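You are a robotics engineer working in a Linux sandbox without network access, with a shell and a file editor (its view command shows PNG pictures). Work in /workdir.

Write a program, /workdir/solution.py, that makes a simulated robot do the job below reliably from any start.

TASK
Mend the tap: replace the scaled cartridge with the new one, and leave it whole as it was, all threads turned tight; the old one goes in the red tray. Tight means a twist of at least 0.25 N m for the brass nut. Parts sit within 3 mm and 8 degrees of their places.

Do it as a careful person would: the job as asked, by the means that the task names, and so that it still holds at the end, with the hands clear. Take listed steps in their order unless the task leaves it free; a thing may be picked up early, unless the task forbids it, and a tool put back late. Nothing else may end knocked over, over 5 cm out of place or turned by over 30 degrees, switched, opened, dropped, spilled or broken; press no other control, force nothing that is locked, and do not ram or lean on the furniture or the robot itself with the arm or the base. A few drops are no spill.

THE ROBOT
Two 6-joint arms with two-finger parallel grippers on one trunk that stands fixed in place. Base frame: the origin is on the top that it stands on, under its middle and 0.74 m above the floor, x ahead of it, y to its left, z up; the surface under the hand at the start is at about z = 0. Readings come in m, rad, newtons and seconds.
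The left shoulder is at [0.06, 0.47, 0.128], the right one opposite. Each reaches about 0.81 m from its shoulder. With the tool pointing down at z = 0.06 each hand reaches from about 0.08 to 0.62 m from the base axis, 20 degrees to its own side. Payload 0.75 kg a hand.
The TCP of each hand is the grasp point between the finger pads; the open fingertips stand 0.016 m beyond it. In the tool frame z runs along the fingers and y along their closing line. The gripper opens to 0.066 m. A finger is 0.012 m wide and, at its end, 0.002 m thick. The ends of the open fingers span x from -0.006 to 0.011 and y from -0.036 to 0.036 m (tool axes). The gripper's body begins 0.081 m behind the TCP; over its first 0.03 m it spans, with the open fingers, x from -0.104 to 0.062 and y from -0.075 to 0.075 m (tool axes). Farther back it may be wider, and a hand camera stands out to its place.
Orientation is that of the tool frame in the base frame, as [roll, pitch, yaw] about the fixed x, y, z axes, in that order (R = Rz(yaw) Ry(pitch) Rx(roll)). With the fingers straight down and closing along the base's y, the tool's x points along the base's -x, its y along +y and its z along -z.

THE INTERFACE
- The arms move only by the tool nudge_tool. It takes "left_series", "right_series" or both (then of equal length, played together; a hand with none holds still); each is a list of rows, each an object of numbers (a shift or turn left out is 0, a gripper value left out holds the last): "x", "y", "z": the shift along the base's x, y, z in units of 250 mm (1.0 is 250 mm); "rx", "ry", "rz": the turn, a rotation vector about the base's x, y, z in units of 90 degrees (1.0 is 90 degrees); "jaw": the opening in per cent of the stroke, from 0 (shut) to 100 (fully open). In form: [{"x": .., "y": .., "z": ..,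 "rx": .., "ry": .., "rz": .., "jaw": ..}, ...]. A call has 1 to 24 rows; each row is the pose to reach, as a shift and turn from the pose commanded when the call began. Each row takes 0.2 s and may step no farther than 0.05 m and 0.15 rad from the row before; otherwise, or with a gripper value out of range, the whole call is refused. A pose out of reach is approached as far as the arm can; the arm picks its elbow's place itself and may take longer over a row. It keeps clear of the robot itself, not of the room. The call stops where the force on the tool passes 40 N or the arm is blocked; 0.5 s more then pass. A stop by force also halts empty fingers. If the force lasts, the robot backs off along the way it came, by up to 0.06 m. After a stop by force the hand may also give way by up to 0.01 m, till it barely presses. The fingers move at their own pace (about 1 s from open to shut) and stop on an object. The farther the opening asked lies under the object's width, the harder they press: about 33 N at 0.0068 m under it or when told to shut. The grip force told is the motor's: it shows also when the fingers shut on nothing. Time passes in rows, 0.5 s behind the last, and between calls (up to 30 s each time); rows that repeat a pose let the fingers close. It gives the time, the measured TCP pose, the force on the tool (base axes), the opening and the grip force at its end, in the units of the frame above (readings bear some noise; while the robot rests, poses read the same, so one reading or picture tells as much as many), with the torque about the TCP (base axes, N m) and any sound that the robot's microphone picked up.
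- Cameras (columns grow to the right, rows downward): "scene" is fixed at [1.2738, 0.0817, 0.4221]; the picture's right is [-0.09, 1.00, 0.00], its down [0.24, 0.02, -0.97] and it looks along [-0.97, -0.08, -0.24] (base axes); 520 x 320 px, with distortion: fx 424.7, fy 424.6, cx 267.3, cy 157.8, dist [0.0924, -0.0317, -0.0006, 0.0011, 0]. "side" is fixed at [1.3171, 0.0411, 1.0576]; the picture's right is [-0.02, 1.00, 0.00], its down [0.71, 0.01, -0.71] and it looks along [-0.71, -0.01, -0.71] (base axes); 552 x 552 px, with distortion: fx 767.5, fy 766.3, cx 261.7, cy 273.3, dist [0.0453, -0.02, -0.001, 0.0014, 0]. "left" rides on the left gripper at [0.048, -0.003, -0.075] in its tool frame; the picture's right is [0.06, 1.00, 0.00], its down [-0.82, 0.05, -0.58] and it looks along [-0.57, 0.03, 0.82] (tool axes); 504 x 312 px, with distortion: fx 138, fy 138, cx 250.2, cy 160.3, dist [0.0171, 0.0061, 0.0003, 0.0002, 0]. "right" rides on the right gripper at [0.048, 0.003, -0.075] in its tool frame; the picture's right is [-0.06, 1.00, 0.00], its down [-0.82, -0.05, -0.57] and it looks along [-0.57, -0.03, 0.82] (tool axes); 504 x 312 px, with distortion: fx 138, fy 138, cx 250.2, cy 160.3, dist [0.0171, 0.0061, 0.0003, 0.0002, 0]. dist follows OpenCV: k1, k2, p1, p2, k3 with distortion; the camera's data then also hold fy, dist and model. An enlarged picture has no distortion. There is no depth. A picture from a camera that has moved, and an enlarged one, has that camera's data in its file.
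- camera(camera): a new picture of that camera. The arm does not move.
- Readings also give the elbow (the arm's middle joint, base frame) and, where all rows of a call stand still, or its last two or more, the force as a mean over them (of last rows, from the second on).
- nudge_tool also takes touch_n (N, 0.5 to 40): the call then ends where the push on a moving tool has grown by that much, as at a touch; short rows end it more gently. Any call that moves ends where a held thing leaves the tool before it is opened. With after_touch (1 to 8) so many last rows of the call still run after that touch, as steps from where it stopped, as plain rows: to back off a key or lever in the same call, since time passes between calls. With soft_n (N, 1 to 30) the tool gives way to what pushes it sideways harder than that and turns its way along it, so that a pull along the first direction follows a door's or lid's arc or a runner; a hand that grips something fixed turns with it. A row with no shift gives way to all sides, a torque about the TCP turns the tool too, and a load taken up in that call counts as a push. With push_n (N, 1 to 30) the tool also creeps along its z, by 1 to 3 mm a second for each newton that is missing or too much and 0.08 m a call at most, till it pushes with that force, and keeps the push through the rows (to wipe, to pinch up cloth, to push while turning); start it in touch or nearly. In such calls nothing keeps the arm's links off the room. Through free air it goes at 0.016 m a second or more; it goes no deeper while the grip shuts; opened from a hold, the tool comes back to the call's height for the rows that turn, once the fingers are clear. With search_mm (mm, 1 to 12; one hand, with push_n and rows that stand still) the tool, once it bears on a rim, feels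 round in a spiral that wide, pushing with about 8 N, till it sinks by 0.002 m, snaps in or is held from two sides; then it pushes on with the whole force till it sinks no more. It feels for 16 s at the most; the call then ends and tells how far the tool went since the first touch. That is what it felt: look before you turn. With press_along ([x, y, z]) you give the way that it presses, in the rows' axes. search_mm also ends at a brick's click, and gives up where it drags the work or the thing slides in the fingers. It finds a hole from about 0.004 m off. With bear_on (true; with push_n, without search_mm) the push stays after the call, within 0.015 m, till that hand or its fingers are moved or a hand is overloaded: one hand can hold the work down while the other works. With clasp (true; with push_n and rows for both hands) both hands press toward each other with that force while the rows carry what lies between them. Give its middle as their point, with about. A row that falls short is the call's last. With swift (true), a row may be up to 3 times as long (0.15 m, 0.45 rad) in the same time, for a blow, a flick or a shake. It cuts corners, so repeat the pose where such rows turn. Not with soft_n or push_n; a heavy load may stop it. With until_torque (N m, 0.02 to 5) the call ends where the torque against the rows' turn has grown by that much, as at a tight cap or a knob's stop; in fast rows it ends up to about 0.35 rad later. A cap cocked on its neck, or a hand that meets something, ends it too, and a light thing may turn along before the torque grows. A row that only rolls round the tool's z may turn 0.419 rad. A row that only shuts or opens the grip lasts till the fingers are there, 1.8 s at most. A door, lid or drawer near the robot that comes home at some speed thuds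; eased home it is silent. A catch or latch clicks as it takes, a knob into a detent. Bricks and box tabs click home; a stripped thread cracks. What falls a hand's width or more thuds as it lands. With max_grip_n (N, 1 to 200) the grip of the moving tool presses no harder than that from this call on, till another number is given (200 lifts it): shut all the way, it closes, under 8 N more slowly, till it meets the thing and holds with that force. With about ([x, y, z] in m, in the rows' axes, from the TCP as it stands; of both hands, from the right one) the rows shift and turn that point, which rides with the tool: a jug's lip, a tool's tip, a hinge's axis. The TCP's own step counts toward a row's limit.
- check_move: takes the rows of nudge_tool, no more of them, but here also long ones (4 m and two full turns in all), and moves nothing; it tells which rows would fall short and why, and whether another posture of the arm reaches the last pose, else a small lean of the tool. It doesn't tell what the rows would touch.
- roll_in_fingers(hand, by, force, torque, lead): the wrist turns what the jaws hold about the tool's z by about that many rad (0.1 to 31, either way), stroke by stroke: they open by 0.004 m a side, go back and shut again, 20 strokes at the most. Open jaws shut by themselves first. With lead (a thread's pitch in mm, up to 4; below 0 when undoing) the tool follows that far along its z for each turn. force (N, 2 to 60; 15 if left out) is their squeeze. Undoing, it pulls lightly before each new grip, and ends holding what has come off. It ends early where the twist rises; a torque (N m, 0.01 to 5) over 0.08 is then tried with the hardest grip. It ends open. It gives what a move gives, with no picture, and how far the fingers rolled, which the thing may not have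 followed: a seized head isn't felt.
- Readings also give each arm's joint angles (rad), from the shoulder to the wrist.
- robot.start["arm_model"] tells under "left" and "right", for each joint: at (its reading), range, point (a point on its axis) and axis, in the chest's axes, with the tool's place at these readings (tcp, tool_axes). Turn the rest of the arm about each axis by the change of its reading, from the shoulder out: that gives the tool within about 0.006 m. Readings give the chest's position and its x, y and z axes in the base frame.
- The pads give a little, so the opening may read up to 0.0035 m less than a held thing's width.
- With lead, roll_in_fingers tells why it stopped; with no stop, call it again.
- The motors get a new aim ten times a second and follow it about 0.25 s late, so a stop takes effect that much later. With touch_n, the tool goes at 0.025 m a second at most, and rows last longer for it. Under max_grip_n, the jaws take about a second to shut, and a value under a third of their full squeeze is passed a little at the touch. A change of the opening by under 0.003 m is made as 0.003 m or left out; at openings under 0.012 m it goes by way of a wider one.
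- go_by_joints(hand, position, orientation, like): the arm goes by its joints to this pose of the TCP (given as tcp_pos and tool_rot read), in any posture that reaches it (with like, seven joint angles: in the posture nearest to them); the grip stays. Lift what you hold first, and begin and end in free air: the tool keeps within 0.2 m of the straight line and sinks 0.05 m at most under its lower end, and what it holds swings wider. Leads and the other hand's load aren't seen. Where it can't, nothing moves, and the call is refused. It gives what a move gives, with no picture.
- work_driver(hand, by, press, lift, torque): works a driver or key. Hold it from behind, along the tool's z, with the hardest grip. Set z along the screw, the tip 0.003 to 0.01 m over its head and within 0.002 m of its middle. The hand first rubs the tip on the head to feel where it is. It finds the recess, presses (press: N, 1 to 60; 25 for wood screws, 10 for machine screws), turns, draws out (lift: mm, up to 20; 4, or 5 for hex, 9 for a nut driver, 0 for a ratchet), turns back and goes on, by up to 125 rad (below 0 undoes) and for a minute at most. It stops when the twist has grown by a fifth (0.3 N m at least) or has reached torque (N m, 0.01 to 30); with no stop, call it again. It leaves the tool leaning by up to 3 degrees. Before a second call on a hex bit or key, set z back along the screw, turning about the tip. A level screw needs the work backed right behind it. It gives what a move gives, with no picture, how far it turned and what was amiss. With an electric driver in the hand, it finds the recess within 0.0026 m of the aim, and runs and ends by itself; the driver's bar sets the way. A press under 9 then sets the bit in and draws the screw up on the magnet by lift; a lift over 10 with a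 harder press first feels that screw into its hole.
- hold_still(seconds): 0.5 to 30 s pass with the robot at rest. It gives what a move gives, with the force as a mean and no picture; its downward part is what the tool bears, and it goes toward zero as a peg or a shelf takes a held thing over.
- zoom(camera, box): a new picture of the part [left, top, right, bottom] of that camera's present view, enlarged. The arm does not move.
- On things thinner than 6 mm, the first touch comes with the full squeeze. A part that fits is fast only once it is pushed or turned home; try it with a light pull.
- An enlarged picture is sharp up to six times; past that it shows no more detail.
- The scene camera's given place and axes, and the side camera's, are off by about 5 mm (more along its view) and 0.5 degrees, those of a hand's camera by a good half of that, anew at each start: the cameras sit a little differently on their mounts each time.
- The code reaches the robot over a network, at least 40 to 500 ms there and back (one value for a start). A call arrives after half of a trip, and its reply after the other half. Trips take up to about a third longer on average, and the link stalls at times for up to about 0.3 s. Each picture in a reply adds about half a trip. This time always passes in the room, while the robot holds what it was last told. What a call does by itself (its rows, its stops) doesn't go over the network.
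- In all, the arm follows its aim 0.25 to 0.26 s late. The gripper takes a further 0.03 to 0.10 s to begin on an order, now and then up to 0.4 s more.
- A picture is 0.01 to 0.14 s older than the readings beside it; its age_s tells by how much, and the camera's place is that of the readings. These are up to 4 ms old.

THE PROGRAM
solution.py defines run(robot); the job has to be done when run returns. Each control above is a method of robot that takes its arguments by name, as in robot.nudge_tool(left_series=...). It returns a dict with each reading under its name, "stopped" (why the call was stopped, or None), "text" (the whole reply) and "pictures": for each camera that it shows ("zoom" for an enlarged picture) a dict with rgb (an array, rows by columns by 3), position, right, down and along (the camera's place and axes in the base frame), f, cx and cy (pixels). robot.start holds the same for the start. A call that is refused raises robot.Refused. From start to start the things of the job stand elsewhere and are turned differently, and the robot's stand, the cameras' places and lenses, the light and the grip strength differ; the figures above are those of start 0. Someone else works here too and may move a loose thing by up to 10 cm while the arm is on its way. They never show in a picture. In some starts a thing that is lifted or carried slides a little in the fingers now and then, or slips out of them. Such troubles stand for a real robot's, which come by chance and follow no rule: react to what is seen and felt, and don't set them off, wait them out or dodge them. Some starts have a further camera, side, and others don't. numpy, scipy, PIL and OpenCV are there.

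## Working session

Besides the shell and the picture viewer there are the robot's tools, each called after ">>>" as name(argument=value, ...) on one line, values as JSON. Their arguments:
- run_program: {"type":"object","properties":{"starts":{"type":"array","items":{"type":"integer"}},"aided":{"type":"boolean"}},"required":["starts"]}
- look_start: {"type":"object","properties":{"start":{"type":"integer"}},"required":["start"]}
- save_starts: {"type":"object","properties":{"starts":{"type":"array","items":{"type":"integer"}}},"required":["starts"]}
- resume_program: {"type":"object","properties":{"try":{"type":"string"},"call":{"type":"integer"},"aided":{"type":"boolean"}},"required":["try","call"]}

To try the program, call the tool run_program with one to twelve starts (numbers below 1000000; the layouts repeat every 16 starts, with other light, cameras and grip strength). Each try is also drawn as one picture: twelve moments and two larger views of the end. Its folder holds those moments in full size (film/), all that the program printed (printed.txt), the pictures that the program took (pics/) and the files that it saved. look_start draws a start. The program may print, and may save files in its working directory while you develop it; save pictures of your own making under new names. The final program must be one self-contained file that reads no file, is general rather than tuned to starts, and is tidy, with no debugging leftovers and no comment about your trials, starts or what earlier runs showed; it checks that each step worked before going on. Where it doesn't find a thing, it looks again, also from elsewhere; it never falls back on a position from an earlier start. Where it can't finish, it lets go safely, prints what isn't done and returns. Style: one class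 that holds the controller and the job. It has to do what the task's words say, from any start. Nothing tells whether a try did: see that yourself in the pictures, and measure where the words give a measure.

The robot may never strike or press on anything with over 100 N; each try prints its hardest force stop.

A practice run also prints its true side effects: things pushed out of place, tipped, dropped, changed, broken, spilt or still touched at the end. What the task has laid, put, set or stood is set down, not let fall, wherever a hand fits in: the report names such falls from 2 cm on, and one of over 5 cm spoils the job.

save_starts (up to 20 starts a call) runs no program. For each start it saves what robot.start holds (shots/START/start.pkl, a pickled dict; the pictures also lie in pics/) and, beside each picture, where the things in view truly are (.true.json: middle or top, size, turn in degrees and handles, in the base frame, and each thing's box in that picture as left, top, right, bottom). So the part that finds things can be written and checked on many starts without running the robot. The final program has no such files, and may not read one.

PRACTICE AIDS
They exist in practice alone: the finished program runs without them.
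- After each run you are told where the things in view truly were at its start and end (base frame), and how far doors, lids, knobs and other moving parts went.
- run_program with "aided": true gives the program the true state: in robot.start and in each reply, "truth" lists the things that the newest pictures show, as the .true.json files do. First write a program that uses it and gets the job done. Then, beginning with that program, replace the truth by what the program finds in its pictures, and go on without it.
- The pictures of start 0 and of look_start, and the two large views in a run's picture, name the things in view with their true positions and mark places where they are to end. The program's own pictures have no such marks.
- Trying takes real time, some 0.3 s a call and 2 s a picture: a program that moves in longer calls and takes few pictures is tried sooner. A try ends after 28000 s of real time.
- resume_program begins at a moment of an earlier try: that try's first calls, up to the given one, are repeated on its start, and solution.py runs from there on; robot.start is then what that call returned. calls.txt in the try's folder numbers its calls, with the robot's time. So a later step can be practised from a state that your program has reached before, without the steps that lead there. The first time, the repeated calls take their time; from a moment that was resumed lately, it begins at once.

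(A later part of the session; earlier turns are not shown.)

View /workdir/v/a.png

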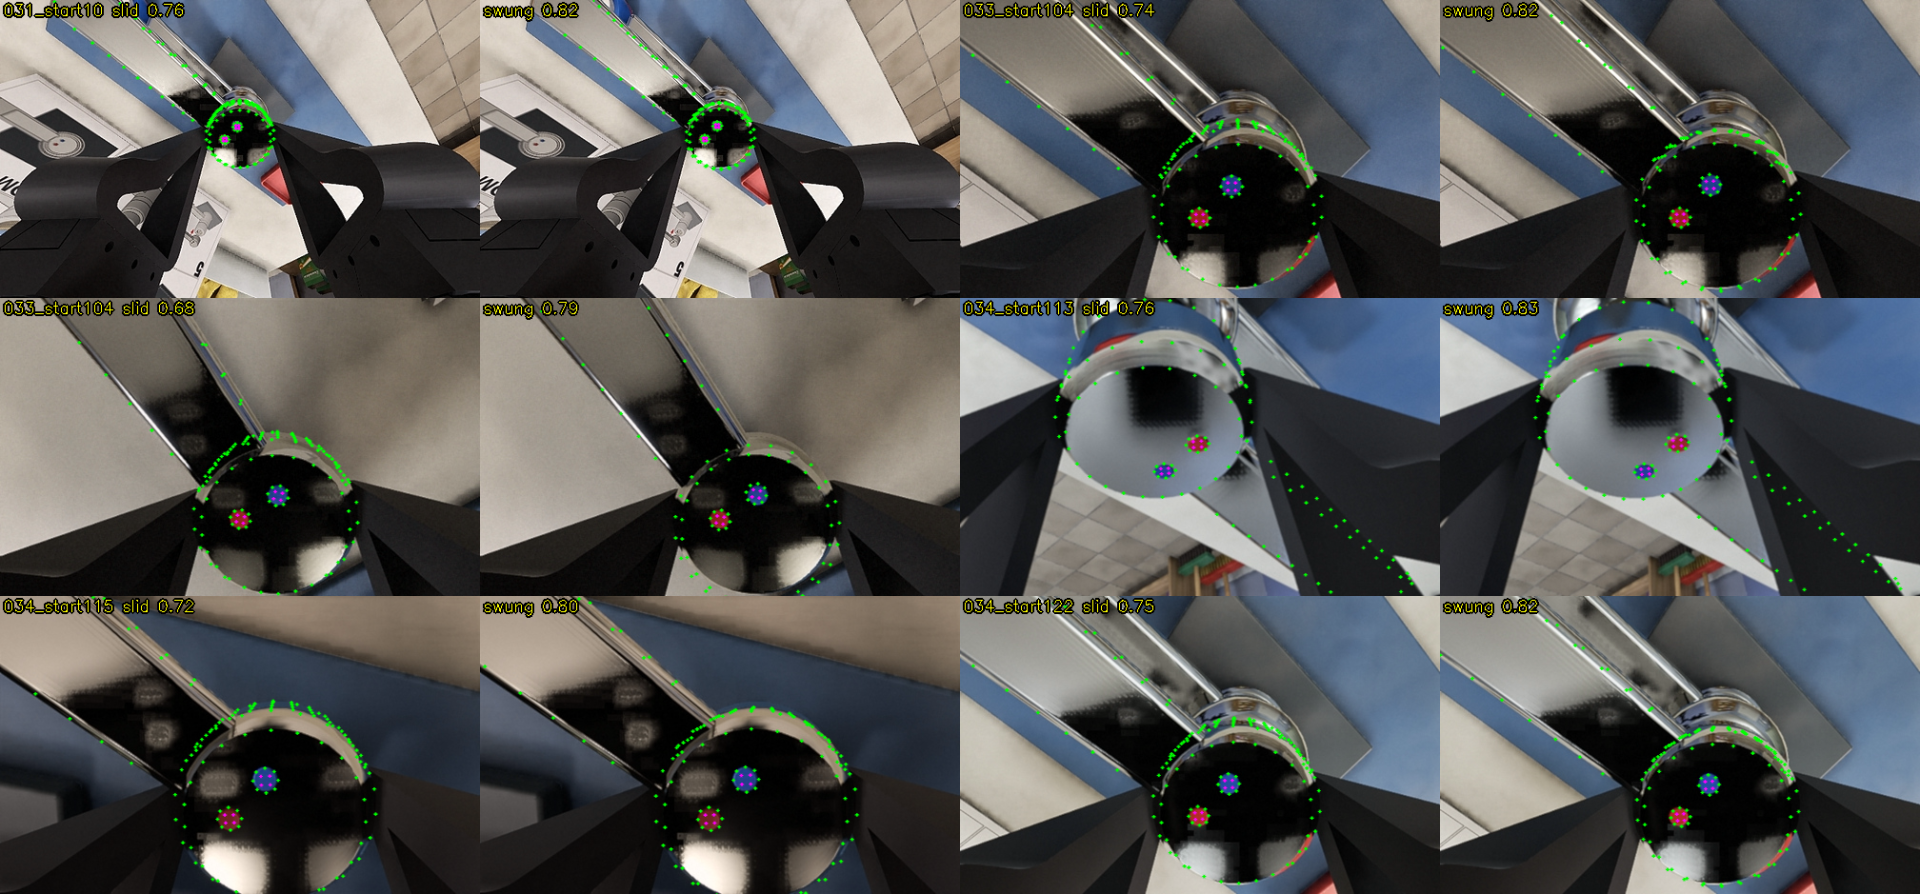

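```bash
cd /workdir; wc -l src/*.py; cat src/1_head.py
```

```text
  250 src/1_head.py
  335 src/2_vision.py
  278 src/3_arm.py
  277 src/4_plan.py
  304 src/5_see.py
  371 src/6_job.py
 1815 total
"""Mend the tap: lever, dome and nut off, scaled cartridge to the tray, new one in, all back on."""
from collections import namedtuple
from contextlib import suppress
from functools import lru_cache

import cv2
import numpy as np
from scipy.ndimage import gaussian_filter1d
from scipy.spatial.transform import Rotation

UP = np.array([0.0, 0.0, 1.0])
TURN = 2 * np.pi
OLD, NEW = "old cartridge", "new cartridge"

# ---- The things of the job (m). The tap's frame is on its axis, with x along the spout. ----

# Length, width, foot, top, edge radius, step between the points at which an edge is measured.
BOXES = {"mat": (0.5, 0.22, 0.0, 0.008, 0.001, 0.008),
         "plate": (0.14, 0.11, 0.008, 0.024, 0.0015, 0.004),
         "tray": (0.095, 0.1155, 0.008, 0.028, 0.0015, 0.005)}
MAT_TOP, TRAY_FLOOR, PLATE_TOP, NECK_TOP, STEM_TOP = 0.008, 0.012, 0.024, 0.1, 0.136
THREAD_LENGTH, THREAD_TURNS, HUB_TOP = 0.0045, 3, 0.025
# The leaflet's face leans back from its front edge, which its x runs along, onto a prop.
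LEAFLET_WIDTH, LEAFLET_SLOPE, LEAFLET_PROP = 0.42, np.array([0, 0.152, 0.265]), np.array([0, -0.041, 0.265])

# A solid is a box with rounded upright edges: middle x and y, half x and y, radius, foot, top.
SOLIDS = {"plate": [(0, 0, 0.07, 0.055, 0, 0, PLATE_TOP)],
          "body": [(0, 0, 0, 0, 0.029, 0, 0.088), (0, 0, 0, 0, 0.0215, 0, NECK_TOP)],
          "spout": [(0.048, 0, 0.028, 0.016, 0, 0.043, 0.069), (0.1, 0, 0.026, 0.016, 0, 0.05, 0.078)],
          "tray": [(side * x, side * y, 0.0475 - x, 0.058 - y, 0, 0, 0.028)
                   for x, y in ((0.045, 0), (0, 0.0555)) for side in (-1, 1)],
          "lever": [(0, 0, 0, 0, 0.023, 0, HUB_TOP), (0.04, 0, 0.02, 0.01, 0, 0.018, 0.03),
                    (0.078, 0, 0.017, 0.01, 0, 0.024, 0.035)],
          "dome": [(0, 0, 0, 0, 0.028, 0, 0.032)],
          "nut": [(0, 0, 0, 0, 0.025, 0, 0.02)],
          OLD: [(0, 0, 0, 0, 0.0175, 0, 0.035), (0, 0, 0, 0, 0.012, 0.035, 0.042), (0, 0, 0.0045, 0.0045, 0, 0.042, 0.062)]}
SOLIDS[NEW] = SOLIDS[OLD]

# A part's frame is at the middle of its foot.
#   middle, size: a ball that holds it.       period: the turn after which it looks the same.
#   seat: its height on the tap.              leeway: how much higher it may look when just set on.
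#   entry: the height that it must clear there.
#   grips: the pads' middle, the width that the jaws then read, and the number of ways round; the first is for the tap.
#   steepest: how far the hand may lean at the tap.
#   attitudes: turns about x, then y, in which it can be let go, best first; from under 1 rad it tips upright.
Part = namedtuple("Part", "middle size period seat leeway entry grips steepest attitudes")
ROUND_ATTITUDES = [(0, 0), (0, 0.5), (0, 0.9), (0, TURN / 4), (0, TURN / 2)]
CARTRIDGE = Part(0.027 * UP, 0.035, TURN / 4, 0.074, 0.002, NECK_TOP, [(0.0535 * UP, 0.0077, 4), (0.021 * UP, 0.034, 24)],
                 0.45, [(0, 0), (0, TURN / 4)])
PARTS = {"lever": Part(np.array([0.015, 0, 0.016]), 0.075, TURN, 0.122, 0.006, STEM_TOP,
                       [(0.013 * UP, 0.0453, 24), (0.005 * UP, 0.0453, 24)]
                       + [((x, 0, z), 0.019, 2) for x, z in ((0.04, 0.023), (0.04, 0.017), (0.075, 0.028), (0.075, 0.021))],
                       0.3, [(0, 0), (0, -0.5), (0.5, 0), (-0.5, 0), (0, -0.9), (0.8, 0), (-0.8, 0),
                             (TURN / 4, 0), (-TURN / 4, 0), (TURN / 4, -0.6), (-TURN / 4, -0.6), (0, 3.02)]),
         "dome": Part(0.016 * UP, 0.032, 0, 0.088, 0.003, STEM_TOP, [(0.016 * UP, 0.0552, 24)], 0.3, ROUND_ATTITUDES),
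         "nut": Part(0.01 * UP, 0.028, 0, 0.092, 0.007, STEM_TOP, [(z * UP, 0.0487, 24) for z in (0.0115, 0.007)], 0.3, ROUND_ATTITUDES),
         OLD: CARTRIDGE._replace(steepest=0.3), NEW: CARTRIDGE}
# The lever also stays when tipped onto its handle.
TIPPED = np.array([[0.9, 0, 0.436, 0.002], [0, 1, 0, 0], [-0.436, 0, 0.9, 0.01], [0, 0, 0, 1]])
Grasp = namedtuple("Grasp", "tool width")  # the tool's pose in a part's frame; what the jaws then read
TIGHT = 0.4  # N m
SURE, CERTAIN = 0.55, 0.7  # the likeness from which a thing counts as seen, and from which no better is sought

# ---- The robot ----

JAW, PAD, WRIST, UPPER_ARM, FOREARM = 0.066, 0.008, 0.2, 0.306, 0.3
ROLL_LIMIT = 2.85
# The corners of a finger as the hand's camera sees it; y counts from its pad.
FINGER = np.array([[0.008, 0.001, 0.017], [0.008, 0.004, 0.017], [0.014, 0.02, -0.03], [0.018, 0.045, -0.06],
                   [-0.06, 0.07, -0.1], [-0.025, 0.001, -0.08], [-0.006, 0.001, 0.017]])
STIFFNESS = np.array([43, 265, 227, 10, 37, 10.0])
# How far the command leads each joint (rad) while it goes back and while it goes on.
SLACK = np.array([[-2.4, 0, -13, -2, -3, -4.5], [1.5, -3, 0.5, 2, 4, 4]]) / 1000
SLACK_PER_M = np.array([[0, -94, 0, 0, 0, 0], [0] * 6]) / 1000

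# The state of the Kalman filter, as spreads at the start: joint offsets, errors of the cameras'
# mounts, places (x, y, yaw) of the boxes, and what is left over in a single picture.
SPREADS = {"left": [0.03, 0.02, 0.03, 0.06, 0.05, 0.02], "right": [0.03, 0.02, 0.03, 0.06, 0.05, 0.02],
           "left eye": [0.002] * 3 + [0.005] * 3, "right eye": [0.002] * 3 + [0.005] * 3,
           "scene": [0.005, 0.005, 0.01] + [0.008] * 3, "side": [0.005, 0.005, 0.01] + [0.008] * 3,
           "mat": [0.004, 0.004, 0.02], "plate": [0.004, 0.004, 0.02], "tray": [0.008, 0.008, 0.05],
           "jitter": [0.0004] * 3 + [0.001] * 3}
ENDS = np.cumsum([len(spread) for spread in SPREADS.values()])
AT = {name: slice(end - len(spread), end) for (name, spread), end in zip(SPREADS.items(), ENDS)}
STATES = ENDS[-1]


class Retry(Exception):
    """A step went amiss and may be begun again."""


class GiveUp(Exception):
    """The job can't be finished."""


# ---- Geometry. Poses are 4 x 4 matrices; most helpers also take stacks of them. ----

def length(v):
    return np.linalg.norm(v, axis=-1)


def unit(v):
    return v / np.maximum(length(v), 1e-12)[..., None]


def dot(a, b):
    return (a * b).sum(-1)


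def vector(*parts):
    return np.stack(np.broadcast_arrays(*parts), -1).astype(float)


def rot(v):
    v = np.asarray(v, float)
    if v.ndim == 1:
        return cv2.Rodrigues(v)[0]
    return Rotation.from_rotvec(v.reshape(-1, 3)).as_matrix().reshape(v.shape + (3,))


def pose(R=np.eye(3), p=(0, 0, 0)):
    T = np.zeros(np.broadcast_shapes(R.shape[:-2], np.shape(p)[:-1]) + (4, 4))
    T[..., :3, :3], T[..., :3, 3], T[..., 3, 3] = R, p, 1
    return T


def inv(T):
    R = np.swapaxes(T[..., :3, :3], -1, -2)
    return pose(R, -dot(R, T[..., None, :3, 3]))


def put(T, P):
    P = np.asarray(P, float)
    return P @ np.swapaxes(T[..., :3, :3], -1, -2) + (T[..., :3, 3] if P.ndim == 1 else T[..., None, :3, 3])


def flat(x, y, yaw, z=0.0):
    return pose(rot(vector(0, 0, yaw)), vector(x, y, z))


def tilted(attitude):
    return Rotation.from_euler("xy", attitude).as_matrix()


def yaw_of(T):
    return np.arctan2(T[..., 1, 0], T[..., 0, 0])


def nudged(T, x):
    """T shifted by x[:3] and turned about its own origin by x[3:], both in the base's axes."""
    return pose(rot(x[..., 3:]) @ T[..., :3, :3], T[..., :3, 3] + x[..., :3])


def jolted(T, pivot, x):
    """The same, but turned about a point of its own frame."""
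    return nudged(T @ pose(p=pivot), x) @ pose(p=-pivot)


def lifted(T, by):
    return pose(p=vector(0, 0, by)) @ T


def gap(A, B):
    """The nudge that takes A to B."""
    return np.r_[B[:3, 3] - A[:3, 3], Rotation.from_matrix(B[:3, :3] @ A[:3, :3].T).as_rotvec()]


def down(p, heading, lean=0.0):
    """The tool with its pads' middle at p, its fingers down and leaning toward the heading."""
    R = rot(vector(0, 0, heading)) @ rot(vector(0, -lean, 0)) @ np.diag([-1.0, 1.0, -1.0])
    return pose(R, p - PAD * R[..., 2])


def rigid(axes, p):
    u, _, vt = np.linalg.svd(np.array(axes, float).T)
    return pose(u @ vt, p)


def twists(T):
    """Shifts along and turns about the axes of T, as columns (shift at the origin, turn)."""
    R, p = T[:3, :3], T[:3, 3]
    return np.block([[R, np.cross(p, R.T).T], [np.zeros((3, 3)), R]])


def around(n):
    return np.arange(n) * TURN / n


def grid(*axes):
    return np.stack(np.meshgrid(*axes, indexing="ij"), -1).reshape(-1, len(axes)).astype(float)


def circle(r, z, n=24):
    return vector(r * np.cos(around(n)), r * np.sin(around(n)), z)


def outline(solid):
    """Points on the rims of a solid."""
    x, y, half_x, half_y, r, foot, top = solid
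    if r:
        return np.vstack([circle(r, foot, 12), circle(r, top, 12), vector(0, 0, [foot, top])])
    return grid(np.linspace(x - half_x, x + half_x, 3), [y - half_y, y + half_y], [foot, top])


def distance(solid, P, overhang=False):
    """How far the points are outside a solid; what lies under it counts as inside, unless it may overhang."""
    x, y, half_x, half_y, r, foot, top = solid
    a, b = np.abs(P[..., 0] - x) - half_x, np.abs(P[..., 1] - y) - half_y
    side = np.hypot(a.clip(0), b.clip(0)) + np.maximum(a, b).clip(None, 0) - r
    end = np.maximum(foot - P[..., 2], P[..., 2] - top) if overhang else P[..., 2] - top
    return np.hypot(side.clip(0), end.clip(0)) + np.maximum(side, end).clip(None, 0)


@lru_cache(None)
def shape(name):
    return np.vstack([outline(solid) for solid in SOLIDS[name]])


@lru_cache(None)
def hand_points(opening):
    """Points on the outside of the fingers, the gripper's body and the wrist, in the tool frame."""
    fingers = [grid([-0.007 - 0.18 * up, 0.007 + 0.18 * up], side * (opening / 2 + np.array([0, 0.003 + 0.55 * up])), [0.016 - up])
               for side in (-1, 1) for up in (0, 0.008, 0.016, 0.026, 0.038, 0.052, 0.066)]
    rail = [grid([-0.03, 0, 0.03], np.linspace(-0.075, 0.075, 7), [-0.081]), grid([-0.03, 0.03], [-0.075, -0.05, 0.05, 0.075], [-0.105])]
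    cameras = [grid([-0.104, -0.08, -0.055, 0.062], [-0.028, 0, 0.028], [-0.078]), grid([-0.104, 0.062], [-0.028, 0.028], [-0.13])]
    return np.vstack(fingers + rail + cameras + [circle(0.045, z, 8) for z in (-0.165, -WRIST)])


def opening_for(width):
    return min(width + 0.016, JAW)


@lru_cache(None)
def grasps(name, at_tap=False):
    """The ways to take a part. Each holds rows of tool poses; those in one row hold it alike, as it is round."""
    part, found = PARTS[name], []
    leans = np.arange(-21, 21) * 0.15
    for point, width, ways in part.grips[:1] if at_tap else part.grips:
        lean, heading = grid(leans[np.abs(leans) < (part.steepest + 0.01 if at_tap else 4)], around(ways)).T
        shy = 0.006 * np.abs(np.sin(lean)) * np.cos(lean)  # so that the corner of a leaning fingertip goes no deeper
        tools = down(point + np.outer(shy, UP), heading, lean).reshape(-1, ways if part.period < TURN and ways > 4 else 1, 4, 4)
        P = put(tools[:, 0], np.vstack([hand_points(width + 0.004), hand_points(opening_for(width))]))
        room = np.min([distance(solid, P, True) for solid in SOLIDS[name]], (0, 2))
        found.append(Grasp(tools[room > 0.0005], width))
    return found


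def some(rows, count):
    """The indices of at most so many of the rows, from all over them."""
    return np.random.default_rng(0).permutation(len(rows))[:count]
```

```bash
cd /workdir; cat src/2_vision.py
```

```text
# ---- Pictures: dicts with rgb, the camera's pose T, its lens and what has been worked out. ----

def project(pic, P):
    return through_lens(pic, put(inv(pic["T"]), P))


def through_lens(pic, Q):
    z = np.maximum(Q[..., 2], 1e-4)
    x, y = Q[..., 0] / z, Q[..., 1] / z
    if pic["dist"].any():
        k1, k2, p1, p2, k3 = pic["dist"]
        r = np.minimum(x * x + y * y, pic["field"])
        g = 1 + r * (k1 + r * (k2 + r * k3))
        x, y = x * g + 2 * p1 * x * y + p2 * (r + 2 * x * x), y * g + p1 * (r + 2 * y * y) + 2 * p2 * x * y
    return np.stack([x, y], -1) * pic["f"] + pic["c"]


def on_level(pic, uv, z):
    """Where the rays through these pixels meet the height z."""
    seen = (np.asarray(uv, float) - pic["c"]) / pic["f"]
    xy = cv2.undistortPoints(seen.reshape(-1, 1, 2), np.eye(3), pic["dist"]).reshape(-1, 2)
    way, eye = vector(*xy.T, 1) @ pic["T"][:3, :3].T, pic["T"][:3, 3]
    return eye + way * ((z - eye[2]) / way[:, 2].clip(None, -1e-3))[:, None]


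def sample(image, uv, how=cv2.INTER_LINEAR):
    uv = uv.astype(np.float32)
    return cv2.remap(image, uv[..., 0], uv[..., 1], how, borderMode=cv2.BORDER_REPLICATE)


def inside(pic, uv, margin=1):
    return ((uv > margin) & (uv < np.array(pic["rgb"].shape[1::-1]) - 1 - margin)).all(-1)


def paint(mask, pic, P):
    """Marks the hull of the points in the mask."""
    P = P[put(inv(pic["T"]), P)[:, 2] > 0.002]
    if len(P) > 2:
        cv2.fillConvexPoly(mask, cv2.convexHull(project(pic, P).clip(-3000, 3000).round().astype(np.int32)), 1)


def blueness(logs):
    return logs[..., 2] - logs[..., 0]


def redness(logs):
    return logs[..., 0] - logs[..., 1]


def ramp(value, none, full):
    return ((value - none) / (full - none)).clip(0, 1)


# ---- The edges of the mat, the tap's plate and the tray tell the cameras where they are. ----

def box_edges(name, eye):
    """Points on a box's outline as seen from the eye: place, direction, outward, radius, side."""
    long, wide, foot, top, r, step = BOXES[name]
    rows = []
    for side, out in enumerate(circle(1, 0, 4)):
        half, run = (wide / 2, long) if side % 2 else (long / 2, wide)
        along = np.cross(UP, out)
        z = foot + r if eye @ out > half else top - r
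        for s in np.linspace(0.01 - run / 2, run / 2 - 0.01, int(run / step)):
            rows.append(np.r_[out * (half - r) + along * s + z * UP, along, out, r, side])
    return np.array(rows)


def limb(E, T, eye):
    """Where the view grazes the rounded edges E of a box at T; their directions; outward."""
    P, along, out = put(T, E[:, :3]), E[:, 3:6] @ T[:3, :3].T, E[:, 6:9] @ T[:3, :3].T
    across = unit(np.cross(along, P - eye))
    across *= np.where(dot(across, out) < 0, -1, 1)[:, None]
    return P + across * E[:, 9:10], along, across


def edge_score(name, a, b):
    """How much the log colours a inside and b outside look like that box's edge."""
    brighter = (b - a).mean(-1)
    if name == "mat":
        return np.minimum(blueness(a - b) - 0.2, brighter) * (redness(b) < 0.3) * (blueness(a) > 0.25)
    if name == "plate":
        return (blueness(b - a) - 0.12) * (redness(a) < 0.15) * (brighter > -0.3) * (blueness(b) > 0.3)
    return (redness(a - b) - 0.3) * (redness(a) > 0.3)


def find_edges(pic, name, T, reach, mask):
    """Seeks the box's outline within reach pixels: the points found, their pixels and normals,
    and how many were in view."""
    E = box_edges(name, put(inv(T), pic["T"][:3, 3]))
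    P, along, across = limb(E, T, pic["T"][:3, 3])
    at = project(pic, P)
    along = unit(project(pic, P + 1e-4 * along) - at)
    normal = along[:, ::-1] * [1, -1]
    normal *= np.sign(dot(normal, project(pic, P + 1e-4 * across) - at))[:, None]
    s = np.arange(-reach - 4, reach + 4.01, 0.5)
    uv = at[:, None] + s[:, None] * normal[:, None]
    colour = sum(sample(pic["rgb"], uv + k * along[:, None]) for k in (-1, 0, 1)) / 3
    free = inside(pic, uv) & (put(inv(pic["T"]), P)[:, 2:] > 0.01) & (sample(mask, uv, cv2.INTER_NEAREST) == 0)
    free = free & np.roll(free, 5, 1) & np.roll(free, -5, 1) & (np.abs(s) <= reach)
    logs = gaussian_filter1d(np.log(colour + 12), 1.2, axis=1)
    score = edge_score(name, np.roll(logs, 5, 1), np.roll(logs, -5, 1)) * free * (1 - 0.5 * (s / reach) ** 2).clip(0)
    i, j = np.arange(len(E)), score.argmax(1)
    found = score[i, j] > 0.05
    j = j.clip(8, len(s) - 9)
    near = colour[i[:, None], j[:, None] + np.arange(-8, 9)]
    change = np.array([-1.0, 0, 1]) if name == "plate" else (near[:, -3:].mean(1) - near[:, :3].mean(1))[:, None]
    slope = gaussian_filter1d(dot(near, change), 1.3, axis=1, order=1, mode="nearest")
    k = slope[:, 1:-1].argmax(1) + 1
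    before, peak, after = slope[i, k - 1], slope[i, k], slope[i, k + 1]
    fine = (0.5 * (before - after) / np.minimum(before - 2 * peak + after, -1e-9)).clip(-1, 1)
    at = at + (s[j] + 0.5 * (k - 8 + fine))[:, None] * normal
    return E[found], at[found], normal[found], int(free[:, len(s) // 2].sum())


def edge_errors(pic, T, E, at, normal):
    """How far the outline lies from the edges found (pixels), and how that changes as the box moves."""
    P = limb(E, T, pic["T"][:3, 3])[0]
    expected = project(pic, P)
    rate = np.stack([dot(project(pic, P + 1e-5 * way) - expected, normal) / 1e-5 for way in np.eye(3)], 1)
    return dot(expected - at, normal), np.hstack([rate, np.cross(P, rate)])


# ---- Things are found by their looks: points on their edges and on their coloured faces. ----

EDGE, SKEW, BLUE, VIVID, RED, BRASS, DARK, PALE = range(8)


def layers(pic, blur):
    """Per pixel: the direction of an edge (as a doubled angle) and how far it is of each colour."""
    if "layers" not in pic:
        logs = cv2.GaussianBlur(np.log(pic["rgb"] + 20), (0, 0), 0.8)
        dy, dx = np.gradient(logs, axis=(0, 1))
        xx, yy, xy = (cv2.GaussianBlur(dot(a, b), (0, 0), 0.7) for a, b in ((dx, dx), (dy, dy), (dx, dy)))
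        strength = xx + yy + 0.04 ** 2
        blue, red, light = blueness(logs), redness(logs), logs.mean(-1)
        pic["layers"] = {0: np.stack([
            (xx - yy) / strength, 2 * xy / strength, ramp(blue, 0.25, 0.5), ramp(logs[..., 2] - logs[..., 1], 0.28, 0.42),
            ramp(red, 0.3, 0.6), ramp(-blue, 0.2, 0.5) * ramp(red, 0.55, 0.35), ramp(light, 4.1, 3.7),
            ramp(light, 4.3, 4.8) * ramp(np.abs(blue), 0.45, 0.25)], -1).astype(np.float32)}
    if blur not in pic["layers"]:
        pic["layers"][blur] = cv2.GaussianBlur(pic["layers"][0], (0, 0), blur)
    return pic["layers"][blur]


def marks(P, layer, weight, along=UP, faces=(UP, UP), cone=0.0):
    """Rows of a look: place, direction, two faces of which one must face the eye within a cone (its
    cosine), layer and weight (below 0: anything but that colour)."""
    columns = [np.broadcast_to(v, P.shape) for v in (P, along, *faces)]
    return np.hstack(columns + [np.tile([cone, layer, weight / len(P)], (len(P), 1))])


def slanted(slope, n):
    """Directions all round, rising by that angle."""
    return circle(np.cos(slope), np.sin(slope), n)


def rim(r, z, weight, slopes=(0, 1.57), cone=0.0, n=24):
    """A round edge between two faces whose normals rise by these angles."""
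    return marks(circle(r, z, n), EDGE, weight, np.cross(UP, circle(1, 0, n)), [slanted(a, n) for a in slopes], cone)


def curve(profile, weight, n=32):
    """A smooth round face (r, z, slope), which shows as an edge where the view grazes it; it has no direction."""
    return np.vstack([marks(circle(r, z, n), EDGE, 8 * weight / len(profile), 0, [slanted(a, n)] * 2) for r, z, a in profile])


def wall(r, foot, top, weight):
    return curve([(r, z, 0) for z in np.linspace(foot, top, 4)], weight)


def ridge(a, b, weight, faces=(UP, UP), n=6):
    return marks(np.linspace(a, b, n), EDGE, weight, unit(np.subtract(b, a)), faces)


def bar(T, half, weight, n):
    """The long edges of a box at T, and those of its far end."""
    x, y, z = T[:3, :3].T * np.array(half)[:, None]
    rows = []
    for a, b in ((y, z), (z, -y), (-y, -z), (-z, y)):
        rows += [ridge(T[:3, 3] + a + b - 0.8 * x, T[:3, 3] + a + b + 0.8 * x, weight, unit(np.array([a, b])), n),
                 ridge(T[:3, 3] + x + a - 0.6 * b, T[:3, 3] + x + a + 0.6 * b, weight * length(b) / half[0], unit(np.array([a, x])), 3)]
    return np.vstack(rows)


def face(layer, r, z, weight, slope=1.57, n=12):
    return marks(circle(r, z, n), layer, weight, faces=[slanted(slope, n)] * 2, cone=0.15)


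def speck(at, layer, r=0.0026):
    rows = np.vstack([rim(r, 0, 0.25, (1.57, 1.57), 0.2, 8), face(layer, r / 2, 0, 0.15, n=4)])
    rows[:, :3] += at
    return rows


def cartridge_look(body):
    return [rim(0.0119, 0.0412, 1), rim(0.012, 0.0345, 0.6, (0.6, 0.6), 0.5), rim(0.017, 0.0346, 1),
            rim(0.0172, 0.0046, 0.5, (0, -1.57)), rim(0.0174, 0.0076, 0.4, (0, 0)), rim(0.0174, 0.0112, 0.4, (0, 0)),
            wall(0.0175, 0.013, 0.032, 0.6), bar(pose(rot([0, -TURN / 4, 0]), 0.0523 * UP), [0.009, 0.0045, 0.0045], 0.2, 4),
            face(body, 0.015, 0.035, 0.4), face(body, 0.0175, 0.022, 1.5, 0)]


def on_leaflet(*spots):
    """Points given by how far they lie along the leaflet (m) and up it (0 to 1)."""
    return np.array([[x + 0.004, -0.003, 0] + up * LEAFLET_SLOPE for x, up in spots])


LOOKS = {name: np.vstack(rows) for name, rows in {
    "work place": [marks(grid([-0.22, -0.1, 0.1, 0.16, 0.25], [-0.1, -0.07, 0.09], [MAT_TOP]), BLUE, 1),
                   marks(grid(np.linspace(-0.22, 0.25, 8), [-0.135, 0.125], [0]), BLUE, -0.7),
                   marks(grid([-0.255, 0.285], [-0.09, 0, 0.08], [0]), BLUE, -0.4),
                   marks(grid([-0.21, -0.175, -0.14], [-0.02, 0.025, 0.07], [0.025]), RED, 1),
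                   marks(grid([-0.055, 0.055], [-0.04, 0.04], [PLATE_TOP]), BLUE, -0.3)],
    "tray": [marks(grid([-0.04, 0, 0.04], [-0.05, 0, 0.05], [0.025]), RED, 1),
             marks(grid([-0.058, 0.058], [-0.05, 0, 0.05], [0.025]), RED, -0.3),
             marks(grid([-0.04, 0, 0.04], [-0.068, 0.068], [0.025]), RED, -0.3)],
    "plate": [marks(grid([-0.06, 0, 0.06], [-0.046, 0.046], [PLATE_TOP]), BLUE, -1),
              marks(grid([-0.06, 0, 0.06], [-0.046, 0.046], [PLATE_TOP]), RED, -0.3),
              marks(grid([-0.082, 0.082], [-0.045, -0.03, 0.03, 0.045], [MAT_TOP]), BLUE, 0.5),
              marks(grid([-0.06, -0.03, 0.03, 0.06], [-0.067, 0.067], [MAT_TOP]), BLUE, 0.5)],
    "leaflet": [marks(on_leaflet(*grid([0.062, 0.074], [0.14, 0.23, 0.32]), *grid([0.1, 0.14], [0.13, 0.33]), (-0.076, 0.17),
                                 (-0.04, 0.1), (-0.02, 0.085), (-0.06, 0.2), (-0.18, 0.615), (-0.15, 0.575)), DARK, 1),
                marks(on_leaflet(*grid(np.linspace(-0.13, 0.19, 6), [0.03, 0.95]), *grid([0.04, -0.09], [0.25, 0.33]),
                                 (0.17, 0.12), (0.17, 0.34), (-0.13, 0.72), (0.1, 0.7), (0, 0.7)), PALE, 1),
                marks(on_leaflet((0.034, 0.71), (0.05, 0.68), (0.067, 0.71)), BRASS, 0.3),
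                *[ridge(*on_leaflet(a, b), 0.2) for a, b in (((0.054, 0.13), (0.054, 0.33)), ((0.06, 0.11), (0.145, 0.11)),
                                                             ((0.06, 0.352), (0.145, 0.352)))],
                *[ridge(*on_leaflet(a, b), 0.35, n=12) for a, b in (((-0.2, 1), (0.2, 1)), ((-0.2, 0), (0.2, 0)),
                                                                    ((-0.212, 0.35), (-0.212, 1)), ((0.208, 0.3), (0.208, 1)))]],
    "lever": [rim(0.0197, 0.025, 0.9, (0.6, 1.57)), rim(0.0228, 0.0205, 0.4, (0, 0.6)), wall(0.023, 0.002, 0.018, 0.4),
              rim(0.0227, 0.0005, 0.9, (0, -1.57)), rim(0.009, 0, 0.6, (-1.57, -1.57), 0.2),
              bar(pose(rot([0, -0.14, 0]), [0.059, 0, 0.0265]), [0.036, 0.0099, 0.003], 0.5, 10),
              speck([0.008, 0.0058, 0.025], RED), speck([0.008, -0.0058, 0.025], VIVID)],
    "dome": [rim(0.014, 0.032, 1, (1.57, 1.57), 0.1), rim(0.028, 0.024, 0.7, (0, 0.3)), wall(0.028, 0.002, 0.022, 0.5),
             curve([(0.02 + 0.008 * np.cos(a), 0.023 + 0.008 * np.sin(a), a) for a in (0.25, 0.55, 0.85, 1.15)], 0.6),
             rim(0.028, 0, 1, (0, -1.57)), rim(0.0265, 0, 0.6, (-1.57, -1.57), 0.2),
             rim(0.0138, 0.0288, 0.7, (-1.83, -1.83), 0.78)],
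    "nut": [rim(0.0127, 0.02, 1, (1.57, 1.57), 0.1), rim(0.024, 0.02, 1), wall(0.025, 0.003, 0.017, 0.4), rim(0.0247, 0, 1, (0, -1.57)),
            rim(0.0222, 0, 0.6, (-1.57, -1.57), 0.2), rim(0.0127, 0.0165, 0.8, (-1.9, -1.9), 0.68),
            face(BRASS, 0.018, 0.02, 0.6), face(BRASS, 0.023, 0, 0.6, -1.57), face(BRASS, 0.025, 0.01, 0.5, 0)],
    OLD: cartridge_look(BRASS),
    NEW: cartridge_look(VIVID) + [face(PALE, 0.009, 0.042, 0.4), face(RED, 0.0177, 0.009, 0.5, 0)],
}.items()}


def visible(look, eyes):
    """How much each mark of a look counts for eyes at these places in its frame."""
    P = look[:, :3]
    far = np.sqrt(dot(eyes, eyes)[:, None] - 2 * eyes @ P.T + dot(P, P))
    facing = np.maximum(*[eyes @ n.T - dot(n, P) for n in (look[:, 6:9], look[:, 9:12])]) / far
    smooth = ~look[:, 3:6].any(1)
    return np.where(smooth, 1.6 - 10 * np.abs(facing), 8 * (facing - look[:, 12])).clip(0, 1) * np.abs(look[:, 14])


def likeness(pic, look, poses, blur=0):
    """How well the picture shows a thing of that look at each pose: 0 for chance, 1 at best. It is
    lower where less than the picture's least share of the thing would show."""
    if len(poses) > 600:
        return np.concatenate([likeness(pic, look, part, blur) for part in np.array_split(poses, len(poses) // 500 + 1)])
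    look, T = look.astype(np.float32), (inv(pic["T"]) @ poses).astype(np.float32)
    weights = visible(look, -dot(np.swapaxes(T[:, :3, :3], 1, 2), T[:, None, :3, 3]))
    i, j = np.nonzero(weights)
    smooth, layer = ~look[:, 3:6].any(1), look[j, 13].astype(int)
    Q = (T[:, :3, :3] @ look[:, :3].T + T[:, :3, 3:])[i, :, j]
    A = (T[:, :3, :3] @ np.where(smooth[:, None], look[:, 6:9], look[:, 3:6]).T)[i, :, j]
    nx, ny = np.where(smooth[j], A.T[:2], np.cross(Q, A).T[:2])
    uv = through_lens(pic, Q)
    seen = inside(pic, uv)
    u, v = (uv + 0.5).astype(int).T * seen
    weight, maps = weights[i, j] * seen * (pic["mask"][v, u] == 0), layers(pic, blur)
    value = maps[v, u, layer]
    value = np.where(layer == EDGE, (value * (nx * nx - ny * ny) + maps[v, u, SKEW] * 2 * nx * ny) / (nx * nx + ny * ny + 1e-12), value)
    value = np.where(look[j, 14] < 0, 1 - value, value)
    total, shown = (np.bincount(i, w, len(poses)) for w in (weight * value, weight))
    return total / np.maximum(shown, pic["least"] * weights.sum(1) + 1e-9)


def rating(pics, look, poses, within):
    """The likeness over several pictures, blurred so that a pose may be off by about so much."""
    far = [np.median(length(poses[:, :3, 3] - pic["T"][:3, 3])) for pic in pics]
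    return np.mean([likeness(pic, look, poses, round(min(0.5 * within * pic["f"][0] / d, 8)))
                    for pic, d in zip(pics, far)], 0)


def seek(pics, look, T, steps, counts, pivot=np.zeros(3), axes=np.eye(3), doubt=0.01, tries=2):
    """Seeks a thing so many steps either way from the pose T: three shifts along the axes and three turns
    about them, round its pivot. Going far costs doubt. Gives the fits as (likeness, pose), the best first."""
    random, free = np.random.default_rng(0), np.flatnonzero(steps)
    scale = (np.kron(np.eye(2), axes) * steps)[:, free]

    def merit(x, within):
        return rating(pics, look, jolted(T, pivot, x @ scale.T), within * steps[0]) - doubt * np.log1p(dot(x, x))

    seeds = grid(*[np.arange(-counts[k], counts[k] + 1) for k in free])
    score, fits = merit(seeds, 1), []
    for _ in range(tries):
        x, cov = seeds[score.argmax()], 0.5 * np.eye(len(free))
        score[length(seeds - x) < 2.5] = -1
        for _ in range(9):
            tried = random.multivariate_normal(x, cov, 160)
            best = tried[np.argsort(-merit(tried, np.sqrt(cov[0, 0])))[:16]]
            cov = 0.15 * cov + 0.85 * (best - x).T @ (best - x) / len(best)
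            x = best.mean(0)
        fits.append((merit(x[None], 0)[0], jolted(T, pivot, scale @ x)))
    return sorted(fits, key=lambda fit: -fit[0])


def climb(pics, look, poses, pivot):
    """The pose that fits best, bred from the best of many by ever smaller jolts."""
    random, step = np.random.default_rng(0), 0.003
    poses = poses[np.argsort(-rating(pics, look, poses, 0.004))[:1500]]
    while step > 0.0006:
        jolts = random.normal(size=(len(poses), 6000 // len(poses) + 2, 6)) * np.repeat([0.7 * step, 25 * step], 3)
        jolts[:, 0] = 0
        brood = jolted(poses[:, None], pivot, jolts)
        score = rating(pics, look, brood.reshape(-1, 4, 4), step).reshape(len(poses), -1)
        best = np.argsort(-score.max(1))[:len(poses) * 2 // 5 + 1]
        poses, step = brood[best, score.argmax(1)[best]], 0.78 * step
    return poses[0]


def clutter(pic, P, mask):
    """For a sheet of points 3 mm apart: how full of edges in all directions the unmasked picture is
    around each, as it is at a part but not at a straight edge; and how much of it shows there."""
    dy, dx = np.gradient(cv2.GaussianBlur(np.log(pic["rgb"] + 20), (0, 0), 0.7), axis=(0, 1))
    xx, yy, xy = dot(dx, dx), dot(dy, dy), dot(dx, dy)
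    strength = xx + yy + 0.15 ** 2
    maps = np.stack([xx + yy, xx - yy, 2 * xy, strength], -1) * ((mask == 0) / strength)[..., None]
    uv = project(pic, P)
    shown = inside(pic, uv) & (put(inv(pic["T"]), P)[..., 2] > 0.02)
    disc = cv2.getStructuringElement(cv2.MORPH_ELLIPSE, (19, 19))
    sheet = cv2.filter2D(sample(cv2.GaussianBlur(maps, (0, 0), 1), uv) * shown[..., None], -1, disc / disc.sum())
    return sheet[..., 0] - length(sheet[..., 1:3]), sheet[..., 3]
```

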